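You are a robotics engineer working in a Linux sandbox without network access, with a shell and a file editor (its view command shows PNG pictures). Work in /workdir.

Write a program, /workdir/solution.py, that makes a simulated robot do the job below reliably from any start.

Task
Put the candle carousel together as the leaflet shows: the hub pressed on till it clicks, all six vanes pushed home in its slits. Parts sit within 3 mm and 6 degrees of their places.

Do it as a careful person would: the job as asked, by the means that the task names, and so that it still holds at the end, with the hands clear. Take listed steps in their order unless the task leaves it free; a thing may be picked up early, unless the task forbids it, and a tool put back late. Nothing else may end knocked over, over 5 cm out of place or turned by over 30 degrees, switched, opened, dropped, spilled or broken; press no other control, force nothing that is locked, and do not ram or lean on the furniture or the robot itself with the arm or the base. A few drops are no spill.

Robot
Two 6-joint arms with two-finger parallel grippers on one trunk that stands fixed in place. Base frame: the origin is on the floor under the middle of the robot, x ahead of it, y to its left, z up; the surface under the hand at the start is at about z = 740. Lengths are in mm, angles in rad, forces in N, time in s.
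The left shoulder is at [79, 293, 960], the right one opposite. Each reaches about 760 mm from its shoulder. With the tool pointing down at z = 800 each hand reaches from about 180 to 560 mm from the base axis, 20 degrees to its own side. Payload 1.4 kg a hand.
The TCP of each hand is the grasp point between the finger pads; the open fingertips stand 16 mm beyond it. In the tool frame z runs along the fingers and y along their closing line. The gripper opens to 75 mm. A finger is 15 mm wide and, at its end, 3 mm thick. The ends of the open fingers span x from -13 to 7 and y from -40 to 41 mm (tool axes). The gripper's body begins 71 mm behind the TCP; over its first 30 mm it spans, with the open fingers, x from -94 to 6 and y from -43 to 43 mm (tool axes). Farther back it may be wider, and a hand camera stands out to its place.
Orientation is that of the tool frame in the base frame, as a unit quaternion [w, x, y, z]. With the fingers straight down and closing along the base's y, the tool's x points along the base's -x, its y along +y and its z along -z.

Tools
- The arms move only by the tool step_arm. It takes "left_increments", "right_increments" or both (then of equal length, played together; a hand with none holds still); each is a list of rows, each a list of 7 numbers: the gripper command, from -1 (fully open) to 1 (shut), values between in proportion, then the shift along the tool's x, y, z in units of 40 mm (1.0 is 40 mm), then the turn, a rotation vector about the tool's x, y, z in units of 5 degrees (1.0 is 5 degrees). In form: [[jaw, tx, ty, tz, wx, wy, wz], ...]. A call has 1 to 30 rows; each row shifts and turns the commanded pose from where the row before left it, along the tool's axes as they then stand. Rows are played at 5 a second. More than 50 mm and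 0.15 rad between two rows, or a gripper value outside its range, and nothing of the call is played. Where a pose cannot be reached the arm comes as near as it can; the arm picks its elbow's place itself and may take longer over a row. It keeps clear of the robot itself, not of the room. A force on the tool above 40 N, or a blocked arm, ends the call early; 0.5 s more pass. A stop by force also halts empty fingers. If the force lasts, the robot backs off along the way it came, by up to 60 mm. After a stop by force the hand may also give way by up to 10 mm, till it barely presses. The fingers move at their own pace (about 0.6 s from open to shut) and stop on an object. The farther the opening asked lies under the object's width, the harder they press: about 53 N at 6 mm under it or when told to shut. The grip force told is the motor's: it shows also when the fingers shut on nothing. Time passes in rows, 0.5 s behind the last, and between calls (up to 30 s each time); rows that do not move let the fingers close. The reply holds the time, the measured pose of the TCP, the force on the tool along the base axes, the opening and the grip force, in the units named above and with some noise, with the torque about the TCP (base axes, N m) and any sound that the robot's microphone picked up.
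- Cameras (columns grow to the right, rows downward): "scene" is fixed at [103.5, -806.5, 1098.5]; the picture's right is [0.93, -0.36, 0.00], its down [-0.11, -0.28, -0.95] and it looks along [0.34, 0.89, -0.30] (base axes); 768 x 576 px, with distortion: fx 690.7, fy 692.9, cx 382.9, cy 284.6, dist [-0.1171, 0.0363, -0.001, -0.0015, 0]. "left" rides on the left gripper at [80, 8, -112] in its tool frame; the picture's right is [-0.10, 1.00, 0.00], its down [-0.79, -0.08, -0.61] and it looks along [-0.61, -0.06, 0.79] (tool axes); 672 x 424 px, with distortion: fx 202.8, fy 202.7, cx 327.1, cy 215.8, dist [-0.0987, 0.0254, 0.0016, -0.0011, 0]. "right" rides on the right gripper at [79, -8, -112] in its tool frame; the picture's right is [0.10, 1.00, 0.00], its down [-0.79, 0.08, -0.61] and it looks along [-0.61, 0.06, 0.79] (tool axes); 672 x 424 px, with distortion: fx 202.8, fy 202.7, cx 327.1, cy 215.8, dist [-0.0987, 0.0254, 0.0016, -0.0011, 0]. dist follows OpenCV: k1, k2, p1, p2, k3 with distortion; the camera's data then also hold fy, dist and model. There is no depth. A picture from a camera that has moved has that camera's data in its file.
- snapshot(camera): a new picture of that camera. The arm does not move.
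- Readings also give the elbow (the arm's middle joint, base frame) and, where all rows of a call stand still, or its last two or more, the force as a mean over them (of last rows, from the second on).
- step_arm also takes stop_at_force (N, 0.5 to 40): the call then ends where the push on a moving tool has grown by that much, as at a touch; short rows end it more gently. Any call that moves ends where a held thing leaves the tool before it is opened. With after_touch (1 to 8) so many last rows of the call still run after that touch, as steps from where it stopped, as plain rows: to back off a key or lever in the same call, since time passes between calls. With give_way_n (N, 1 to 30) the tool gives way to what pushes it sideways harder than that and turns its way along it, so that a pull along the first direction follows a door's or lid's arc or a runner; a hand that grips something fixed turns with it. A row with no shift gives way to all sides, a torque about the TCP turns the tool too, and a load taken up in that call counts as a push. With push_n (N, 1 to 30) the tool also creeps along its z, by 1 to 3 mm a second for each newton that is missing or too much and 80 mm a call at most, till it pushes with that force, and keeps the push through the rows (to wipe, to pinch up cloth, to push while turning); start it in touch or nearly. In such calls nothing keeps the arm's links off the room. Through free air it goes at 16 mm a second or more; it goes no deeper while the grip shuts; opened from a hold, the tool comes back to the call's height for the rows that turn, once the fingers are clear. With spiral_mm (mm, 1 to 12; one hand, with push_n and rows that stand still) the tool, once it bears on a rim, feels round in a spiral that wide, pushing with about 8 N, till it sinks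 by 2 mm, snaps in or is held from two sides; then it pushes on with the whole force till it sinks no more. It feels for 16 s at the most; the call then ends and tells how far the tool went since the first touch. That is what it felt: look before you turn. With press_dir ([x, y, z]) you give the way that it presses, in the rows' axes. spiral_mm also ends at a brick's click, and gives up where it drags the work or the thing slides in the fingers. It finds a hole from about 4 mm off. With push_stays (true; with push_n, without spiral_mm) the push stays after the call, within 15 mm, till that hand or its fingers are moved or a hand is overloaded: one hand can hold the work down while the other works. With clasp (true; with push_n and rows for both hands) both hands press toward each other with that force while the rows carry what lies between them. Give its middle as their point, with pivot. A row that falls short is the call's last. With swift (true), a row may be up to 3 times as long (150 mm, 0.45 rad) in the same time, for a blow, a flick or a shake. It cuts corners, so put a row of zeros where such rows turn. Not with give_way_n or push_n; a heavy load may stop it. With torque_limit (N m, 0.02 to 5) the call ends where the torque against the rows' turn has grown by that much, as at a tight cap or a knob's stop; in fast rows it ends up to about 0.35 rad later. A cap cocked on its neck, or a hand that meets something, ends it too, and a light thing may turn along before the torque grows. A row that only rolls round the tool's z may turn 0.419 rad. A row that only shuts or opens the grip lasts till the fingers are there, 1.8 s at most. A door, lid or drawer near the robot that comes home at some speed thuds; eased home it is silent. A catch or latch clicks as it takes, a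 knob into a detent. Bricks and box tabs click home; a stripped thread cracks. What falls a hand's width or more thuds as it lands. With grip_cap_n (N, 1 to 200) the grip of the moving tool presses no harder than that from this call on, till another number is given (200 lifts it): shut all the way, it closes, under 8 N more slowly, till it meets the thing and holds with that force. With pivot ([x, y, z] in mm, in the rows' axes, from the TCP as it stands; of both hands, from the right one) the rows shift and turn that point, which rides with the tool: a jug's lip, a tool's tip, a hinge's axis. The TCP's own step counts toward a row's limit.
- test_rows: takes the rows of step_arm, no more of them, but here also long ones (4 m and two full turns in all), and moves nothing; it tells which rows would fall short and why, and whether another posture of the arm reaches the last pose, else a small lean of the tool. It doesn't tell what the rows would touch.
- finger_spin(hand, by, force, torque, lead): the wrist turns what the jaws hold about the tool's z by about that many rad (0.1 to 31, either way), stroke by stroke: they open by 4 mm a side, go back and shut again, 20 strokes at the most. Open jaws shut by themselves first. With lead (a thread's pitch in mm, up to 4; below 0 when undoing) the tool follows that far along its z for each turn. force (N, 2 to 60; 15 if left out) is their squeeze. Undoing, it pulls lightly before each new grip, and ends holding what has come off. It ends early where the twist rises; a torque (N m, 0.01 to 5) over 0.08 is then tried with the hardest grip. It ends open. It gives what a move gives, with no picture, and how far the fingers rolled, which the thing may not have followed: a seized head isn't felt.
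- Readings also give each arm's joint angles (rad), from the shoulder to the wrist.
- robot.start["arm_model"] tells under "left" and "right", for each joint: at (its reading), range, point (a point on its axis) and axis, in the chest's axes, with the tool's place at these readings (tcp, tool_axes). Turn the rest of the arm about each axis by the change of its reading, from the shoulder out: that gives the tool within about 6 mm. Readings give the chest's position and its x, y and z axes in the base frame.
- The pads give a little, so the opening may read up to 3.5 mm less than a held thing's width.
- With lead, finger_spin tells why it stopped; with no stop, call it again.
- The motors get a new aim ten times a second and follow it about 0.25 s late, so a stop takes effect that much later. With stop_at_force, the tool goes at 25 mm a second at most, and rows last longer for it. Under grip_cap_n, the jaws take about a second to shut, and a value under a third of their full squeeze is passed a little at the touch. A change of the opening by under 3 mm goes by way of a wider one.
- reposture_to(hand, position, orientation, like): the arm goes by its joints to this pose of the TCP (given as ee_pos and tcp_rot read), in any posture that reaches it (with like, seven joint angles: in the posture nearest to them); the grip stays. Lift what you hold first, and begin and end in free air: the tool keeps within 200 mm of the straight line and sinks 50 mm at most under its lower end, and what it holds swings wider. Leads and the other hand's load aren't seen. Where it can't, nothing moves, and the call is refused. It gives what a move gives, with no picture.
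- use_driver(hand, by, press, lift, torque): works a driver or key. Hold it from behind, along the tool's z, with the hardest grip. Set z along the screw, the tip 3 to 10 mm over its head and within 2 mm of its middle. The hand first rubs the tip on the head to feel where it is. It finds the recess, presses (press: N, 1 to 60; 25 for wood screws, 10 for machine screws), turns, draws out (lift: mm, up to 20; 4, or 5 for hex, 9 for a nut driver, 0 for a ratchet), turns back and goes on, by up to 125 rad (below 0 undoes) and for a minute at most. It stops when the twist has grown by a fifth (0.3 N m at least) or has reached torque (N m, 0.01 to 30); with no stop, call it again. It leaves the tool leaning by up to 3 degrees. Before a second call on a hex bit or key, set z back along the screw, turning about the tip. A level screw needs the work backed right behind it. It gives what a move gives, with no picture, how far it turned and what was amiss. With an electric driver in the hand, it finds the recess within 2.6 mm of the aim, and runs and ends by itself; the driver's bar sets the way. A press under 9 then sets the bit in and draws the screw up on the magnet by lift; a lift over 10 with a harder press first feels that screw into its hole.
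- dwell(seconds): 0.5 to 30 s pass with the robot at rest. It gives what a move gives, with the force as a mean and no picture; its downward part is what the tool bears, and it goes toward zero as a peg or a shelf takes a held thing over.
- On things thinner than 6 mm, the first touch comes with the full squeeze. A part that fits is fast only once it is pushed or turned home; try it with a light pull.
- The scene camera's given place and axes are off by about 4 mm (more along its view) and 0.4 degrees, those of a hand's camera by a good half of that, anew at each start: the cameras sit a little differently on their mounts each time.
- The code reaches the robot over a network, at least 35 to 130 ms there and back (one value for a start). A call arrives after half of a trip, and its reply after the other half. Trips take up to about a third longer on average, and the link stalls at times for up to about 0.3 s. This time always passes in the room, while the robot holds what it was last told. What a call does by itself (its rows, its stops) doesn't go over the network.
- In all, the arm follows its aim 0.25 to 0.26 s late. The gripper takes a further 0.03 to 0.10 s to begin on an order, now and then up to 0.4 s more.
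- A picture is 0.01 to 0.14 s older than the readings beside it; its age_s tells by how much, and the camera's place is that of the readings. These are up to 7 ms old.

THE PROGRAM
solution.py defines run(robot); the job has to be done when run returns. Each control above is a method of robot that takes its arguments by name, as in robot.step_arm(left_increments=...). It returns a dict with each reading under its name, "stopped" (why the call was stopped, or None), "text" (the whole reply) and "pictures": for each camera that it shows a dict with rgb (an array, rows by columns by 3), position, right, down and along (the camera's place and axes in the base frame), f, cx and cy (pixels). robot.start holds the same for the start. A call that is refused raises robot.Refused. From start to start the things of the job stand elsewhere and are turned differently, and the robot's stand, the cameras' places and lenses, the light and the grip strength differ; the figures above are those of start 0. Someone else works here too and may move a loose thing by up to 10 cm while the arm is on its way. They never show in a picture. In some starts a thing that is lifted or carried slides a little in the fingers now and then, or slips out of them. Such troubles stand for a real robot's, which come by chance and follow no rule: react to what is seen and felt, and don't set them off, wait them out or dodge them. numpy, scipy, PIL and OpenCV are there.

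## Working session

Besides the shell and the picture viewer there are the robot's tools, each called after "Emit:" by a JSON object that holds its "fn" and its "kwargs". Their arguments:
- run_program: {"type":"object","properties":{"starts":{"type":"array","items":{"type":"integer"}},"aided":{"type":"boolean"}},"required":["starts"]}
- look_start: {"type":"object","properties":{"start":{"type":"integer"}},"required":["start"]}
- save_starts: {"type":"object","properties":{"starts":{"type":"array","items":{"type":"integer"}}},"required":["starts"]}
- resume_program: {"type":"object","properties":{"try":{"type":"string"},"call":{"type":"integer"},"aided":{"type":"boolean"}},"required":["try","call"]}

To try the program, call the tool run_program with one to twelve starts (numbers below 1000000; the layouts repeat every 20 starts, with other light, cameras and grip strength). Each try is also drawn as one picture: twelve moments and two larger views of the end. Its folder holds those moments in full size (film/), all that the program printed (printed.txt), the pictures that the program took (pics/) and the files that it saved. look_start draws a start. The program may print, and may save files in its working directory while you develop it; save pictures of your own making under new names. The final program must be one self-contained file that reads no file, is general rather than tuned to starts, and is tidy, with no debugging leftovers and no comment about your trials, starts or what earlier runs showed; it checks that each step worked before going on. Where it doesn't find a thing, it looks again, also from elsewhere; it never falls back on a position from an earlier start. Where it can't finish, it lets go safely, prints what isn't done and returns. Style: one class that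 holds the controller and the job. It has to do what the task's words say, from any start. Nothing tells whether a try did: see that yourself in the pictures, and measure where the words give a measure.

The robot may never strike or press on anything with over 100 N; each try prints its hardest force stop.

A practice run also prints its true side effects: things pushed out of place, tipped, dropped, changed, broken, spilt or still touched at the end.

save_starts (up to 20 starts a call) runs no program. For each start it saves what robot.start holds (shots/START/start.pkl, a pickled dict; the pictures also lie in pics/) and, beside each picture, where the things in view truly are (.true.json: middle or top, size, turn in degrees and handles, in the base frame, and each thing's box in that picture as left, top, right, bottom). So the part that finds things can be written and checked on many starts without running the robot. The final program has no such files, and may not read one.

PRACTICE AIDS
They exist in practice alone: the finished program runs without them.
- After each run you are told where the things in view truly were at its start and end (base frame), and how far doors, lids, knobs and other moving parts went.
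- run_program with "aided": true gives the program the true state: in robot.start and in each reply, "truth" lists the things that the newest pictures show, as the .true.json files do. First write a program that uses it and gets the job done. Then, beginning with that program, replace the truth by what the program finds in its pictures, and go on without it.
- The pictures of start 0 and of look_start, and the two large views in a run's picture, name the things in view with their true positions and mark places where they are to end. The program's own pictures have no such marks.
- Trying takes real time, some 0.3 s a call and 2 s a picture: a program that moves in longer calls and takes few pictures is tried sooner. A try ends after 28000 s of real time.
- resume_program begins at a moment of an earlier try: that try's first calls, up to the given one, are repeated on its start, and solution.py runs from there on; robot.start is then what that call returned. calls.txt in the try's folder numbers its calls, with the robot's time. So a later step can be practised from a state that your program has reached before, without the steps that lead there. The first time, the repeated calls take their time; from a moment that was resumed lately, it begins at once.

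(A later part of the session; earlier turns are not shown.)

```bash
cd /workdir; awk '/===== place arch/,/===== pick candle 1/' runs/022_start169/log.txt | head -36 | sed -E 's/ (bl|ca.|fi|hu|re|va.):[0-9]+\/[0-9]+//g' | cut -c1-170; echo ...; awk '/===== place arch/,/===== pick candle 1/' runs/022_start169/log.txt | tail -24 | sed -E 's/ (bl|ca.|fi|hu|re|va.):[0-9]+\/[0-9]+//g' | cut -c1-170; for d in runs/02[012]_*; do echo -n "${d:14}:$(grep -c 'watch arch' $d/log.txt)$(grep -m1 'grasp arch' $d/log.txt | sed -E 's/.*\[ *([-0-9]+)\.[0-9]* .* ([0-9]+)\.[0-9 ]*\].*/(\1,\2)/') "; done
```

```text
[60 t87] ===== place arch real 86
[64 t96]   travel left [407.2  74.5 939.6] head -100 lean 34 leeway 0.50
[65 t96]   look l ar:161/82 ba:226/87 sp:98/92  | ar [ -3.    5.5 152.7] true[-0.1  0.1  0.3] tilt2
[67 t110]   travel right [325.6 -69.2 977.2] head -44 lean 35 leeway 0.11
[68 t110]   look r ar:270/89 ba:98/90 sp:147/90  | ar [ -2.8   5.2 152.2] true[-0.1 -0.6 -0.2] tilt2
[69 t111]   steer 1 [ 0.1  1.5 -0.2] 0.8deg
[70 t111]   look l ar:161/81 ba:241/88 sp:104/92  | ar [ -2.4   2.2 134.9] true[-0.1  0.4  0.1] tilt1
[71 t111]   look r ar:257/88 ba:100/90 sp:149/89  | ar [ -2.3   2.2 134.8] true[-0.2  0.4  0.2] tilt1
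[73 t114]   steer 2 [ 0.1  0.3 -0.1] 0.2deg
[83 t124]   push 46.3/1.8 45.3/2.5 43.6/1.6 42.5/1.9 41.0/0.9 39.9/0.9 38.4/2.0 38.5/2.0 36.3/1.4@2 37.6/2.1 
[84 t124]   look l ar:157/80 ba:251/87 sp:105/91  | ar [ -0.5   3.8 121.4] true[-0.2  0.2 -0.4] tilt0
[85 t124]   look r ar:243/89 ba:95/91 sp:151/88  | ar [ -0.8   3.6 121.3] true[ 0.1  0.3 -0.3] tilt0
[85 t124]   watch arch [-0.6  4.1 37.3  0.4 -0.1  0. ] hub  
[87 t127]   steer 2 [ 0.6 -0.6  1. ] 0.2deg
[88 t127]   look l ar:155/79 ba:271/85 sp:131/86  | ar [ -0.3   3.  101.5] true[-0.2 -0.1  0.5] tilt0
[89 t127]   look r ar:207/90 ba:85/91 sp:146/87  | ar [ -0.5   3.  101.5] true[-0.   0.   0.5] tilt0
[90 t128]   steer 1 [ 0.3 -0.3  0.3] 0.2deg
[95 t133]   push 12.1/0.7 11.9/1.1 11.7/0.9@2 11.4/1.0@4 12.4/1.4 
[96 t133]   look l ar:150/77 ba:269/85 sp:138/89  | ar [-0.1  2.2 96.1] true[-0.4  0.7 -0.1] tilt0
[97 t133]   look r ar:199/91 ba:88/90 sp:144/89  | ar [-0.4  2.2 96. ] true[-0.1  0.8  0. ] tilt0
[97 t133]   watch arch [-0.   2.4 12.   0.2 -0.3  0.3] hub  
[99 t137]   steer 1 [-0.  -0.8 -1.3] 0.4deg
[100 t137]   look l ar:149/80 ba:264/86 sp:133/87  | ar [-0.2  2.  98.9] true[0.8 0.2 0.1] tilt0
[101 t137]   look r ar:203/91 ba:90/88 sp:138/88  | ar [ 0.3  1.9 98.6] true[0.3 0.2 0.4] tilt0
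[105 t141]   steer 4 [-0.1 -0.3 -0. ] 0.2deg
[111 t147]   push 12.2/0.5 11.9/0.6 11.6/0.6@2 10.9/0.6@4 10.8/0.4@4 12.3/1.3 
[112 t147]   look l ar:147/79 ba:273/86 sp:133/88  | ar [ 1.3  2.3 96.2] true[ 0.2  1.  -0.2] tilt0
[113 t147]   look r ar:197/90 ba:91/88 sp:137/87  | ar [ 0.8  2.2 96. ] true[0.6 1.1 0. ] tilt0
[113 t147]   watch arch [ 1.2  2.5 12.   0.2 -0.3 -0.1] hub  
[116 t153]   travel left [405.   73.6 935.6] head -99 lean 35 leeway 0.53
[117 t153]   look l ar:156/81 ba:223/87 sp:117/91  | ar [  1.6   2.2 149.9] true[1.  0.3 0.1] tilt0
[118 t156]   travel right [323.6 -68.4 975.7] head -45 lean 35 leeway 0.11
[119 t156]   look r ar:258/89 ba:92/89 sp:159/72  | ar [  1.7   2.1 150. ] true[ 0.9  0.3 -0. ] tilt0
[121 t158]   steer 2 [-0.5 -0.3  0. ] 0.1deg
[122 t158]   look l ar:156/81 ba:241/87 sp:109/89  | ar [ -0.5   2.6 134.9] true[-0.   0.4  0.1] tilt0
[123 t158]   look r ar:245/87 ba:94/89 sp:159/73  | ar [ -0.7   2.4 134.7] true[0.2 0.6 0.3] tilt0
...
[672 t729]   look r ar:120/90 sp:43/86  | ar [-0.4  2.3 96. ] true[ 1.8  1.  -0. ] tilt0
[672 t729]   watch arch [-0.3  2.5 12.   0.2 -0.  -0.3] hub  
[674 t732]   steer 1 [-0.3  0.3 -1.5] 0.2deg
[675 t732]   look l ar:121/83 ba:266/86 sp:131/89  | ar [-0.1  1.2 99.3] true[ 1.7  1.1 -0.3] tilt1
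[676 t732]   look r ar:117/88 sp:42/85  | ar [ 0.2  1.1 98.6] true[1.4 1.2 0.4] tilt1
[681 t737]   steer 5 [ 0.2 -0.1 -0.6] 0.2deg
[686 t742]   push 11.7/0.6 11.4/0.3 11.4/0.2@2 10.9/0.5@4 12.8/1.2 
[687 t742]   look l ar:127/80 ba:275/86 sp:124/86  | ar [ 1.   3.6 97.2] true[ 0.1  1.6 -0.2] tilt0
[688 t742]   look r ar:119/88 sp:44/82  | ar [ 0.2  3.5 96.9] true[1.9 2.  0.1] tilt0
[688 t742]   watch arch [ 0.6  3.8 12.9  0.2 -0.4  0.1] hub  
[690 t745]   steer 1 [ 0.6 -0.3 -0.7] 0.2deg
[691 t745]   look l ar:123/81 ba:271/86 sp:121/87  | ar [ -0.1   2.4 100.1] true[ 1.4  1.9 -0.1] tilt1
[692 t745]   look r ar:127/90 sp:43/86  | ar [-0.4  2.4 99.5] true[1.6 1.9 0.5] tilt1
[694 t748]   steer 2 [-0.4 -0.   0.2] 0.1deg
[705 t759]   push 12.2/0.4 11.2/1.5 10.4/1.5 9.3/1.2 9.0/1.1 5.7/1.8@2 4.5/1.4 3.8/1.4 3.6/1.4 1.6/1.8@2 1.6/1.7 
[706 t759]   look l ar:120/83 ba:264/86 sp:129/89  | ar [-1.   0.1 86.3] true[ 1.8  1.1 -0.3] tilt1
[707 t759]   look r ar:107/89 sp:42/84  | ar [-0.2  0.3 85.6] true[1.  0.9 0.4] tilt1
[707 t759]   watch arch [-0.7  0.1  1.6 -0.1  0.4 -0.1] hub  
[707 t759] ===== finish arch real 1115
[711 t763]   push 0.2/1.7 0.1/1.9 -0.6/2.7@2 0.4/2.2 
[714 t767]   look l ar:197/83 ba:248/86 sp:135/89  | ar [-0.5 -0.2 84.1] true[ 0.5  0.2 -0.1] tilt0
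[715 t767]   look r ar:155/90 sp:45/86  | ar [-0.3 -0.3 83.8] true[0.3 0.3 0.2] tilt0
[715 t767]   DONE arch [-0.1  0.  -0.2  0.3 -0.2  0.1] ar[391 34 824]-100/0
[715 t767] ===== pick candle 1 real 1124
136:2(50,71) 137:2(-52,83) 138:2(50,71) 139:2(42,120) 140:2(52,83) 141:2(-52,83) 142:2(50,71) 143:2(-42,120) 144:3(52,83) 145:2(-52,83) 146:2(-52,83) 147:2(-52,83) 148:3(-42,120) 149:2(-42,120) 150:2(50,71) 151:2(42,120) 152:2(42,120) 153:2(50,71) 154:3(42,120) 155:2(52,83) 156:2(50,71) 157:2(-52,83) 158:3(50,71) 159:2(42,120) 160:3(52,83) 161:3(-52,83) 162:2(50,71) 163:2(-42,120) 164:3(52,83) 165:2(-52,83) 166:2(-52,83) 167:2(-52,83) 168:2(-42,120) 169:37(-42,120) 
```

```bash
cd /workdir; ls; wc -l src/*.py
```

```text
dev
pics
runs
shots
solution.py
src
start0
v
  281 src/1_geometry.py
  180 src/2_vision.py
   89 src/3_kit.py
  316 src/4_state.py
  202 src/5_move.py
  478 src/6_job.py
 1546 total
```

```bash
cd /workdir; cat src/6_job.py
```

```text
    # Choosing

    def best_pose(self, side, options, opening, obstacles):
        """Of (cost, tool poses, result), the merit and result of that which leaves most room at its poses."""
        rated = []
        for cost, poses, result in options:
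            postures = [self.posture(side, poses[0])]
            if self.leeway(side, postures[0]) > .04:
                postures += [self.posture(side, T, postures[0]) for T in poses[1:]]
                leeway = min(self.leeway(side, q) for q in postures)
                if leeway > .04:
                    rated.append((min(leeway, .25) / .25 - cost - .08 * length(postures[0][4:] - [np.pi / 2, 0]),
                                  postures, result))
        best = -np.inf, None
        for merit, postures, result in sorted(rated, key=lambda r: -r[0]):
            if merit > best[0]:
                room = min(self.clearance(side, q, opening, obstacles, limit=16) for q in postures)
                if room > 0 and merit + (room - 16) / 8 > best[0]:
                    best = merit + (room - 16) / 8, result
        return best

    def place_of(self, seat):
        return self.where(seat[0]) @ seat[1]

    def occupant(self, seat):
        return next((name for name, (parent, local) in self.seats.items()
                     if parent == seat[0] and apart(local, seat[1])[0] < 1), None)

    def still_to_swing(self, home):
        """By how much the rotor must turn to bring a slit to the end of the stretch where the right hand can serve it."""
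        return wrap(bearing(self.where('base')[:3, 3] - self.arms['right'].links.points[0]) - 90 - bearing(home[:3, 2]))

    def served_slit(self):
        return min(KINDS['vane'].seats, key=lambda seat: abs(self.still_to_swing(self.place_of(seat)) - 42))

    def swung(self, home, share=1):
        """Where a vane's place is after a share of its swing."""
        axis = pose(self.where('base')[:3, 3])
        return axis @ rz(share * self.still_to_swing(home)) @ inv(axis) @ home

    def choose_seat(self, name, hold, opening):
        """The merit of the best seat for a part on which the tool has a given hold, and that seat."""
        kind, options, other = kind_of(name), [], OPPOSITE[kind_of(name).side]
        for (parent, local), spin in product(kind.seats, kind.turns):
            if not self.occupant((parent, local)):
                home = self.where(parent) @ local @ spin
                poses = [home @ hold, home @ at(0, 0, kind.entry + 22) @ hold, home @ hold @ at(0, 0, -40)]
                if name in VANES:
                    poses.append(self.swung(home) @ hold)
                options.append((0, poses, (parent, local @ spin)))
        obstacles = self.obstacles(kind.side, other, other + ' arm', *(VANES if name in VANES else [name]))
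        return self.best_pose(kind.side, options, opening, obstacles)

    def fallen(self, name):
        return self.tree[name][0] is None

    def finger_room(self, name):
        return 8 if self.fallen(name) else 20

    def choose_grasp(self, name):
        """The tool's pose on a part that suits both its picking and its placing, and the part's width there."""
        kind, part, best, other = kind_of(name), self.where(name), (-np.inf, None), OPPOSITE[kind_of(name).side]
        obstacles = self.obstacles(kind.side, name, other, other + ' arm')
        for hold, width, cost in kind.holds:
            if 2 - cost > best[0]:
                options = [(cost, [part @ G, part @ G @ at(0, 0, -50), at(0, 0, 30) @ part @ G], G)
                           for G in (spin @ hold for spin in kind.turns)]
                merit, grasp = self.best_pose(kind.side, options, width + self.finger_room(name), obstacles)
                if merit + 1 > best[0]:
                    merit += 1 if name in self.seats else self.choose_seat(name, hold, width + 12)[0]
                    best = max(best, (merit, (grasp, width)), key=lambda b: b[0])
        if best[1] is None:
            raise Trouble(f'there is no way to take the {name} to its place')
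        return best[1]

    def outward(self, name):
        return unit(self.place_of(self.seats[name])[:3, 2] * [1, 1, 0])

    def at_tip(self, name, stance, out):
        """The tool's pose when the side of its shut fingers is so far off a vane's tip."""
        way, (sign, slant, lean) = self.outward(name), stance
        T = aim(apply(self.where(name), VANE_TIP) + out * way, bearing(way) + 90 * sign + slant, lean)
        return T @ rx(-10 * sign) @ at(4, -4.7 * sign, -6)

    def at_edge(self, name, stance, out):
        """The tool's pose when the pad of one open finger is so far under a vane's lower edge, or farther back."""
        (sign, tilt, slant, lean), rim = stance, apply(self.where(name), self.forms['vane'].skin)
        R = rz(bearing(self.outward(name)) + slant) @ rx(tilt) @ ry(180 + lean)
        T = at(*rim[np.argmin(rim @ R[:3, 1])]) @ R @ rz(90 - 90 * sign)
        return T @ at(3, (37.5 - min(out, 6)) * sign, -6 - 2.5 * max(out - 6, 0))

    def choose_stances(self, pair, touch, stances, opening):
        """For two opposite vanes, the hand for each and how it stands to touch it, of some (cost, stance)."""
        best = -np.inf, None
        for sides in (SIDES, SIDES[::-1]):
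            limbs, total, plan = [], 0, []
            for side, name in sorted(zip(sides, pair), key=lambda task: -self.outward(task[1])[0]):
                options = [(cost, [touch(name, stance, out) for out in (-6, 18)], stance) for cost, stance in stances]
                obstacles = self.obstacles(side, OPPOSITE[side], OPPOSITE[side] + ' arm', name) + limbs
                merit, stance = self.best_pose(side, options, opening, obstacles)
                total, plan = total + merit, plan + [(side, name, stance)]
                limbs = self.limbs(side, self.posture(side, touch(name, stance, 0)), opening) if stance else []
            best = max(best, (total, plan), key=lambda b: b[0])
        if best[1] is None:
            raise Trouble('the vanes cannot be reached')
        return best[1]

    def post_watcher(self, side, point, camera, worker_poses=()):
        """Sets a free hand where it sees a point from another side than a camera does, clear of the working hand."""
        worker = OPPOSITE[side]
        limbs = [limb for T in worker_poses for limb in self.limbs(worker, self.posture(worker, T, self.arms[worker].q), 60)]
        obstacles, mount = self.obstacles(side) + limbs, self.tree[side + ' camera'][1][:3, 3]
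        screens = limbs[:3] + [body for body in obstacles if body.frame in self.seats]
        if 'hub' in self.seats:
            obstacles.append(self.body('sweep', self.where('hub')))
        taken, options, probes = unit(point - self.where(camera)[:3, 3]), [], point + box(-5, 5, -5, 5, -5, 5)
        for heading, lean in product(range(-120, 121, 15), (20, 35, 50, 65)):
            for aside, ahead in [(0, 85), (0, 120), (0, 160), (0, 200), *product((-125, 125), (30, 80, 140))]:
                T = aim(point, heading, lean) @ at(-45, aside, -ahead)
                eye = apply(T, mount)
                way, hidden = unit(point - eye), cast(screens, eye, unit(probes - eye)).depth < length(probes - eye)
                options.append((length(point - eye) / 100 + 2 * abs(way @ taken) + 2 * hidden.mean() - way[2]
                                + min(apart(T, self.where(side))[0] / 100, .3), T))
        for _, T in sorted(options, key=lambda option: option[0]):
            q = self.posture(side, T)
            if self.leeway(side, q) > .08 and self.clearance(side, q, 75, obstacles, limit=24) > 23:
                return self.travel(side, T, 75)
        self.park(side)

    # The steps of the job

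    def survey(self):
        """Looks over the table from above for the base, the holders still in use and the parts that were missed."""
        wanted = {'base'} | {self.tree[name][0] for name in PARTS} | self.missed - {self.held(side) for side in SIDES}
        views = {side: [name for name in ('base', holder, *PARTS) if name in wanted]
                 for side, holder in zip(SIDES, HOLDERS[1:]) if not self.held(side)}
        missing, self.missed = set().union(*views.values()), {name for name in PARTS if self.tree[name][0] == 'astray'}
        for (x, y, heading), side in product(((350, 210, -15), (380, 130, -25), (380, 300, 5), (300, 250, 20)), views):
            sign = 1 if side == 'left' else -1
            if missing.intersection(views[side]):
                self.travel(side, aim((x, sign * y, 1020), sign * heading, 18), 75)
                pic = self.snap(side)
                scores = self.study(pic)
                for name in (name for name in views[side] if name in missing):
                    if scores.get(name, 0) > .65 or name in HOLDERS and self.find(pic, name):
                        missing.remove(name)
                    elif name in PARTS and self.find_part(pic, name):
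                        missing.remove(name)
                        self.seats.pop(name, None)
                if 'hub' in self.seats and min(scores.get(name, 1) for name in self.riders('spindle')) < MATCH + .1:
                    self.find_heading(pic)
        missing -= set(PARTS) & set(self.known())
        if missing:
            raise Trouble(f'the {" and the ".join(sorted(missing))} cannot be found')

    def grip(self, name):
        """Shuts a hand on a part. One that has fallen is first seen from more sides, and the fingertips go down to rest."""
        side = kind_of(name).side
        for _ in range(2 * self.fallen(name)):
            self.post_watcher(side, self.body(name, self.where(name)).box[0], side + ' camera')
            self.look(side, name)
        grasp, width = self.choose_grasp(name)
        self.make_room(side, [self.where(name) @ grasp @ at(0, 0, back) for back in (0, -50)])
        self.travel(side, self.where(name) @ grasp @ at(0, 0, -50), width + self.finger_room(name))
        for back, within in ((22, 2), (0, .7)):
            self.look(side, self.tree[name][0], name)
            self.steer(side, self.where(name) @ grasp @ at(0, 0, -back), within)
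        if self.fallen(name):
            self.glide(side, at(0, 0, -2.5) @ self.where(side), load=0)
        self.set_opening(side, width + 4, 1)
        self.set_opening(side, 0)
        if not width - 4.5 < self.now[side + '_opening'] < width + 2:
            raise Trouble(f'the fingers have not closed on the {name}')
        self.origins[name], local = (self.tree[name][0], self.tree[name][1] @ self.error(name)), self.where(name, side)
        local = at(0, -apply(local, grasp[:3, 3])[1], 0) @ local
        self.hang(name, side, local, (.7, .5, .7, 1.5, 1.5, 1.5), inv(local))

    def lift(self, name):
        side = kind_of(name).side
        self.glide(side, at(0, 0, 18) @ self.where(side), 3, load=0)
        self.glide(side, at(0, 0, 14) @ self.where(side))
        self.look(side, name)

    def track(self, name, home, out):
        """The tool's pose when the part that it holds is so far out of its place; the arch first meets the spindle's top."""
        if name == 'arch':
            lean = apply(self.where('spindle'), [0, 0, 176]) - home[:3, 3]
            home = at(*lean[:2] * np.clip((out - 20) / 20, 0, 1), 0) @ home
        return home @ at(0, 0, out) @ self.where(kind_of(name).side, name)

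    def standing_out(self, name, home):
        return (inv(home) @ self.where(name))[2, 3]

    def press(self, name, home, out, force):
        side = kind_of(name).side
        self.glide(side, self.track(name, home, out), 3, self.bend(side, -force * home[:3, 2], self.where(name)[:3, 3]))

    def push(self, name, home, goal):
        """Feeds the held part in till it is so far out, or clicks. It presses harder while it stalls, but lightly on the rim."""
        kind, force, out = kind_of(name), 0, self.standing_out(name, home)
        for _ in range(45):
            if out < goal or name == 'hub' and self.clicked:
                break
            self.press(name, home, max(out - 2.5, goal - 1.5), force)
            before, out = out, self.standing_out(name, home)
            if before - out > 3:
                force = max(force - 2, 0)
            elif before - out < .6:
                if force >= (kind.force if out < kind.depth - 3 else 4):
                    break
                force += 2
        if force:
            self.press(name, home, out, 0)

    def watch(self, name, seat):
        """Looks with both hands how far the held part stands out of a seat, after a push that may have moved either."""
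        side = kind_of(name).side
        if self.arched() and seat[0] != 'base':
            self.rock(1.5 if name in VANES else .5)
        self.loosen('base', .1)
        self.loosen(name, .5)
        self.look(side, 'base', name)
        self.look(OPPOSITE[side], seat[0], name)
        return self.standing_out(name, self.place_of(seat))

    def approach(self, name):
        """Brings the held part before the best seat, and the other hand to where it can watch. Gives the seat."""
        kind, side = kind_of(name), kind_of(name).side
        seat = self.choose_seat(name, self.where(side, name), self.now[side + '_opening'] + 12)[1]
        if seat is None:
            self.put_back(name)
            raise Trouble(f'the {name} cannot be brought to its place')
        home = self.place_of(seat)
        poses = [self.track(name, home, out) for out in (kind.entry + 22, 0)]
        if name in VANES:
            poses += [self.track(name, self.swung(home, share), 0) for share in (.5, 1)]
        self.make_room(side, poses)
        self.travel(side, poses[0])
        self.loosen(name)
        self.look(side, seat[0], name)
        self.post_watcher(OPPOSITE[side], apply(self.place_of(seat), [0, 0, sum(kind.gates[0]) + 3]), side + ' camera', poses)
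        self.look(OPPOSITE[side], seat[0], name)
        return seat

    def enter(self, name, seat, gate, shift):
        """Feeds the held part through a gate under the eyes of both hands, or draws it back. Tells whether it went in."""
        side, (out, height) = kind_of(name).side, gate
        self.steer(side, self.track(name, self.place_of(seat), out + 6), 1.5)
        self.look(side, seat[0], name)
        self.look(OPPOSITE[side], seat[0], name)
        home, entered = self.place_of(seat) @ at(*shift, 0), False
        self.steer(side, self.track(name, home, out + 2), .5, apply(self.where(name, side), [0, 0, height]), home[:3, 2])
        try:
            self.push(name, home, out - 8)
            entered = self.watch(name, seat) < out - (2.8 if name in VANES else 4.5)
        finally:
            entered |= name == 'hub' and self.clicked
            if not entered:
                self.press(name, home, out + 8, 0)
                self.settle()
                self.loosen(name)
        return entered

    def insert(self, name):
        """Sets the held part into a seat, trying afresh and a little aside if it catches on a rim. Gives the seat."""
        kind = kind_of(name)
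        for shifts in (((0, 0), (0, 0)), ((0, 0), (0, 1.2), (0, -1.2)), ((1.2, 0), (-1.2, 0))):
            seat, entered = self.approach(name), False
            try:
                entered = all(any(self.enter(name, seat, gate, shift) for shift in shifts) for gate in kind.gates)
            finally:
                if not entered and self.standing_out(name, self.place_of(seat)) < kind.entry:
                    self.press(name, self.place_of(seat), kind.entry + 8, 0)
            if entered:
                return seat
        raise Trouble(f'the {name} does not go in')

    def swing(self, name, home):
        """Turns the rotor by the vane in the hand, so that the next slit comes round or, at last, all vanes are in reach."""
        whole, last = self.still_to_swing(home), not set(VANES) - {name, *self.seats}
        angle = np.clip(wrap(LAST_BEARING - bearing(home[:3, 2])), 0, max(whole, 0)) if last else whole
        shares = np.linspace(0, angle / whole, 2 + int(abs(angle) / 3))[1:]
        self.follow('right', [at(0, 0, .5) @ self.track(name, self.swung(home, share), -2.5) for share in shares], 0)

    def release(self, side):
        self.set_opening(side, self.now[side + '_opening'] + 14)
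        self.glide(side, self.where(side) @ at(0, 0, -40), 6)

    def finish(self, name, seat):
        """Pushes a part that is in its seat home, and lets go of it. The rotor gives way before a vane and is followed."""
        kind, side = kind_of(name), kind_of(name).side
        try:
            for _ in range(4 if name in VANES and name not in self.seats else 0):
                self.push(name, self.place_of(seat), max(self.standing_out(name, self.place_of(seat)) - 9, -3))
                if self.watch(name, seat) < 2.5:
                    break
            self.settle()
            if name not in VANES:
                self.push(name, self.place_of(seat), -3.5 if name == 'hub' else -.5)
            else:
                self.swing(name, self.place_of(seat))
        finally:
            part, home = self.where(name), self.place_of(seat)
            if name != 'arch' and name not in VANES:
                seat = seat[0], seat[1] @ rz(bearing((inv(home) @ part)[:3, 0]))
            self.seats[name] = seat
            self.hang(name, seat[0], seat[1] @ kind.droop, (.3, .3, 1.5, 1.5, 1.5, 2))
            self.settle(bearing(part[:3, 2]) - bearing(home[:3, 2]) if name in VANES else 0)
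            self.release(side)
        self.look(side, seat[0], name)
        self.look(OPPOSITE[side], name)
        if name not in VANES:
            self.check(name)

    def facing(self, name):
        return self.occupant(('hub', rz(180) @ self.seats[name][1]))

    def flank(self, name, touch, stances, opening):
        """Brings the hands close to a vane and to the opposite one. Gives (hand, vane, stance) for both."""
        plan = self.choose_stances((name, self.facing(name)), touch, stances, opening)
        for side, vane, stance in plan:
            self.travel(side, touch(vane, stance, 18), opening)
            self.look(side, 'hub', vane)
        for side, vane, stance in plan:
            self.steer(side, touch(vane, stance, 5), 1.5)
            self.look(side, 'hub', vane)
        return plan

    def squeeze(self, name):
        """Pushes a vane and the opposite one home between the fingertips of both hands, and sets the rotor upright."""
        plan = self.flank(name, self.at_tip, TIP_STANCES, 0)
        lean = (self.where('hub') - self.where('base'))[:3, 3] @ self.outward(name) * self.outward(name)
        for out, force, share in ((-2, 0, .5), (-2, 2, 1), (0, 0, 1), (5, 0, 1)):
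            goals = {}
            for side, vane, stance in plan:
                T = self.at_tip(vane, stance, out - self.standing_out(vane, self.place_of(self.seats[vane])))
                goals[side] = at(*-share * lean) @ T, -force * self.outward(vane)
            self.ease(goals, 8)
        for side, vane, stance in plan:
            self.glide(side, at(*13 * self.outward(vane)) @ self.where(side))
        self.review(plan, KINDS['vane'].droop)

    def level(self, name):
        """Raises a vane and the opposite one, which have sunk in the play of their slits.

        A finger under each blade carries it up along the slant of its slit, where friction then holds it. The touch is
        brief, since the other vanes sink as long as it lasts.
        """
        plan, commands = self.flank(name, self.at_edge, EDGE_STANCES, 75), {}
        for side, vane, stance in plan:
            arm, home, T = self.arms[side], self.place_of(self.seats[vane]), self.at_edge(vane, stance, 0)
            rise = 3 + apply(home, [0, 0, 72])[2] - apply(self.where(vane), [0, 0, 72])[2]
            up, aside = np.array([0, 0, rise]), .8 * rise * cross(np.array([0, 0, 1]), self.outward(vane))
            shifts = [share * (up + aside) for share in STROKE] + [.6 * aside - [0, 0, 8]]
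            path = [self.posture(side, at(*shift) @ T, arm.q) for shift in shifts]
            if min(self.leeway(side, q) for q in path) < 0:
                raise Trouble(f'the {side} hand cannot reach that far')
            commands[side] = path + arm.sag
        self.send(commands, 0)
        for side, vane, stance in plan:
            self.glide(side, self.where(side) @ at(0, 0, -30))
        self.review(plan, ry(3.2))

    def review(self, plan, droop):
        """Looks how two vanes that the hands have just left sit in their slits."""
        self.settle()
        for _, vane, _ in plan:
            self.hang(vane, 'hub', self.seats[vane][1] @ droop, (.3, .3, 2, 3, 1, 1.5), at(0, 0, 6))
        for side, vane, _ in plan:
            self.look(side, 'hub', vane)
        for _, vane, _ in plan:
            self.check(vane)

    def check(self, name):
        """Notes whether a part, as last seen, sits in its place. Opposite vanes are measured together, from tip to tip."""
        miss = inv(self.place_of(self.seats[name])) @ self.where(name)
        if name in VANES and self.facing(name):
            miss[2, 3] = (miss[2, 3] + self.standing_out(self.facing(name), self.place_of(self.seats[self.facing(name)]))) / 2
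        self.done[name] = (length(miss[:2, 3]) < 2 and miss[2, 3] < 1.4 and (name != 'hub' or self.clicked)
                           and miss[2, 2] > np.cos(np.radians(1.6 if name == 'spindle' and self.arched() else 8)))

    def assemble(self, name):
        """Puts a part in its place; one that already stands in its seat is pushed home, or set upright."""
        if set(VANES) <= set(self.seats) and name in ('spindle', 'arch', *VANES):
            return self.squeeze(name if name in VANES else max(VANES, key=lambda vane: self.where(vane, 'base')[1, 2]))
        if not self.held(kind_of(name).side):
            self.grip(name)
            if name not in self.seats:
                self.lift(name)
        self.finish(name, self.seats.get(name) or self.insert(name))

    def next_part(self, tries):
        """The first part in the leaflet's order that needs work, or the vane by which the rotor is turned on for it."""
        wanted = (name for name in PARTS if not self.done[name] and tries[name, True] < 2 or name not in self.seats)
        held, name = self.held('left') or self.held('right'), next(wanted, None)
        loose = [vane for vane in VANES if vane not in self.seats]
        if loose and name in VANES and not held:
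            return self.occupant(self.served_slit()) or loose[0]
        return held or name

    def inspect(self):
        """Looks at the finished carousel from above with each hand, taking no part's place for granted."""
        self.settle()
        for name in PARTS[2:]:
            self.doubt(name, (.2, .2, 0, 0, 0, 0) if name == 'hub' else (.3, .3, 1, 1, 1, 1))
        for side, sign in zip(SIDES, (1, -1)):
            self.park(OPPOSITE[side])
            views = [aim(self.where('base')[:3, 3] + [-30, sign * 40, 275], -sign * 35, lean) for lean in (25, 35, 45)]
            self.travel(side, max(views, key=lambda T: min(self.leeway(side, self.posture(side, T)), .15)), 75)
            self.look(side, 'base', 'hub', *VANES, 'finial')
        for name in PARTS:
            self.check(name)

    def recover(self):
        """Draws the hands back after a step has gone wrong, and looks again where things are."""
        for side in SIDES:
            name, arm = self.held(side), self.arms[side]
            if name and self.now[side + '_opening'] < 2:
                self.hang(name, 'astray', np.eye(4), np.zeros(6))
                self.missed.add(name)
            elif not name and arm.jaw > -1 and self.now[side + '_opening'] > 2:
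                self.set_opening(side, max(self.now[side + '_opening'], 37.5 * (1 - arm.jaw)) + 12)
        self.settle()
        jammed = any(arm.stopped_at for arm in self.arms.values())
        for side in sorted(SIDES, key=lambda side: self.arms[side].stopped_at):
            if jammed or self.held(side):
                self.park(side)
        self.survey()

    def put_back(self, name):
        """Sets a held part down where it was taken from."""
        side = kind_of(name).side
        T = self.place_of(self.origins[name]) @ self.where(side, name)
        self.travel(side, at(0, 0, 30) @ T)
        self.look(side)
        self.steer(side, at(0, 0, 18) @ self.place_of(self.origins[name]) @ self.where(side, name), .7)
        self.glide(side, self.place_of(self.origins[name]) @ self.where(side, name), 3, load=0)
        self.hang(name, *self.origins[name], (1, 1, 1, 2, 2, 2))
        self.release(side)

    def leave(self):
        """Lets go of what is still held, takes the hands away and tells what is not done."""
        for side in SIDES:
            try:
                if self.held(side):
                    self.put_back(self.held(side))
                self.park(side)
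            except (Trouble, self.robot.Refused) as trouble:
                print(f'Leaving: {trouble}.')
        left = [name for name in PARTS if not self.done[name]]
        print(f'Not done: {", ".join(left)}.' if left else 'The carousel is together.')

    def work(self):
        """Takes the steps one by one; after one that fails it looks round and goes on from what it sees."""
        for side in SIDES:
            self.fit(self.prepare(self.now['pictures'][side], side), [side])
        tries, troubles, shaken, inspected = Counter(), 0, True, False
        for _ in range(45):
            try:
                if shaken:
                    self.recover()
                name, shaken = self.next_part(tries), False
                tries[name, name in self.seats] += 1
                if tries[name, False] > 6 or inspected and not name:
                    break
                inspected = not name
                self.assemble(name) if name else self.inspect()
            except (Trouble, self.robot.Refused) as trouble:
                print(f'Looking again: {trouble}.')
                troubles, shaken, inspected = troubles + 1, True, False
                if troubles > 12:
                    break
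        self.leave()


def run(robot):
    Carousel(robot).work()
```

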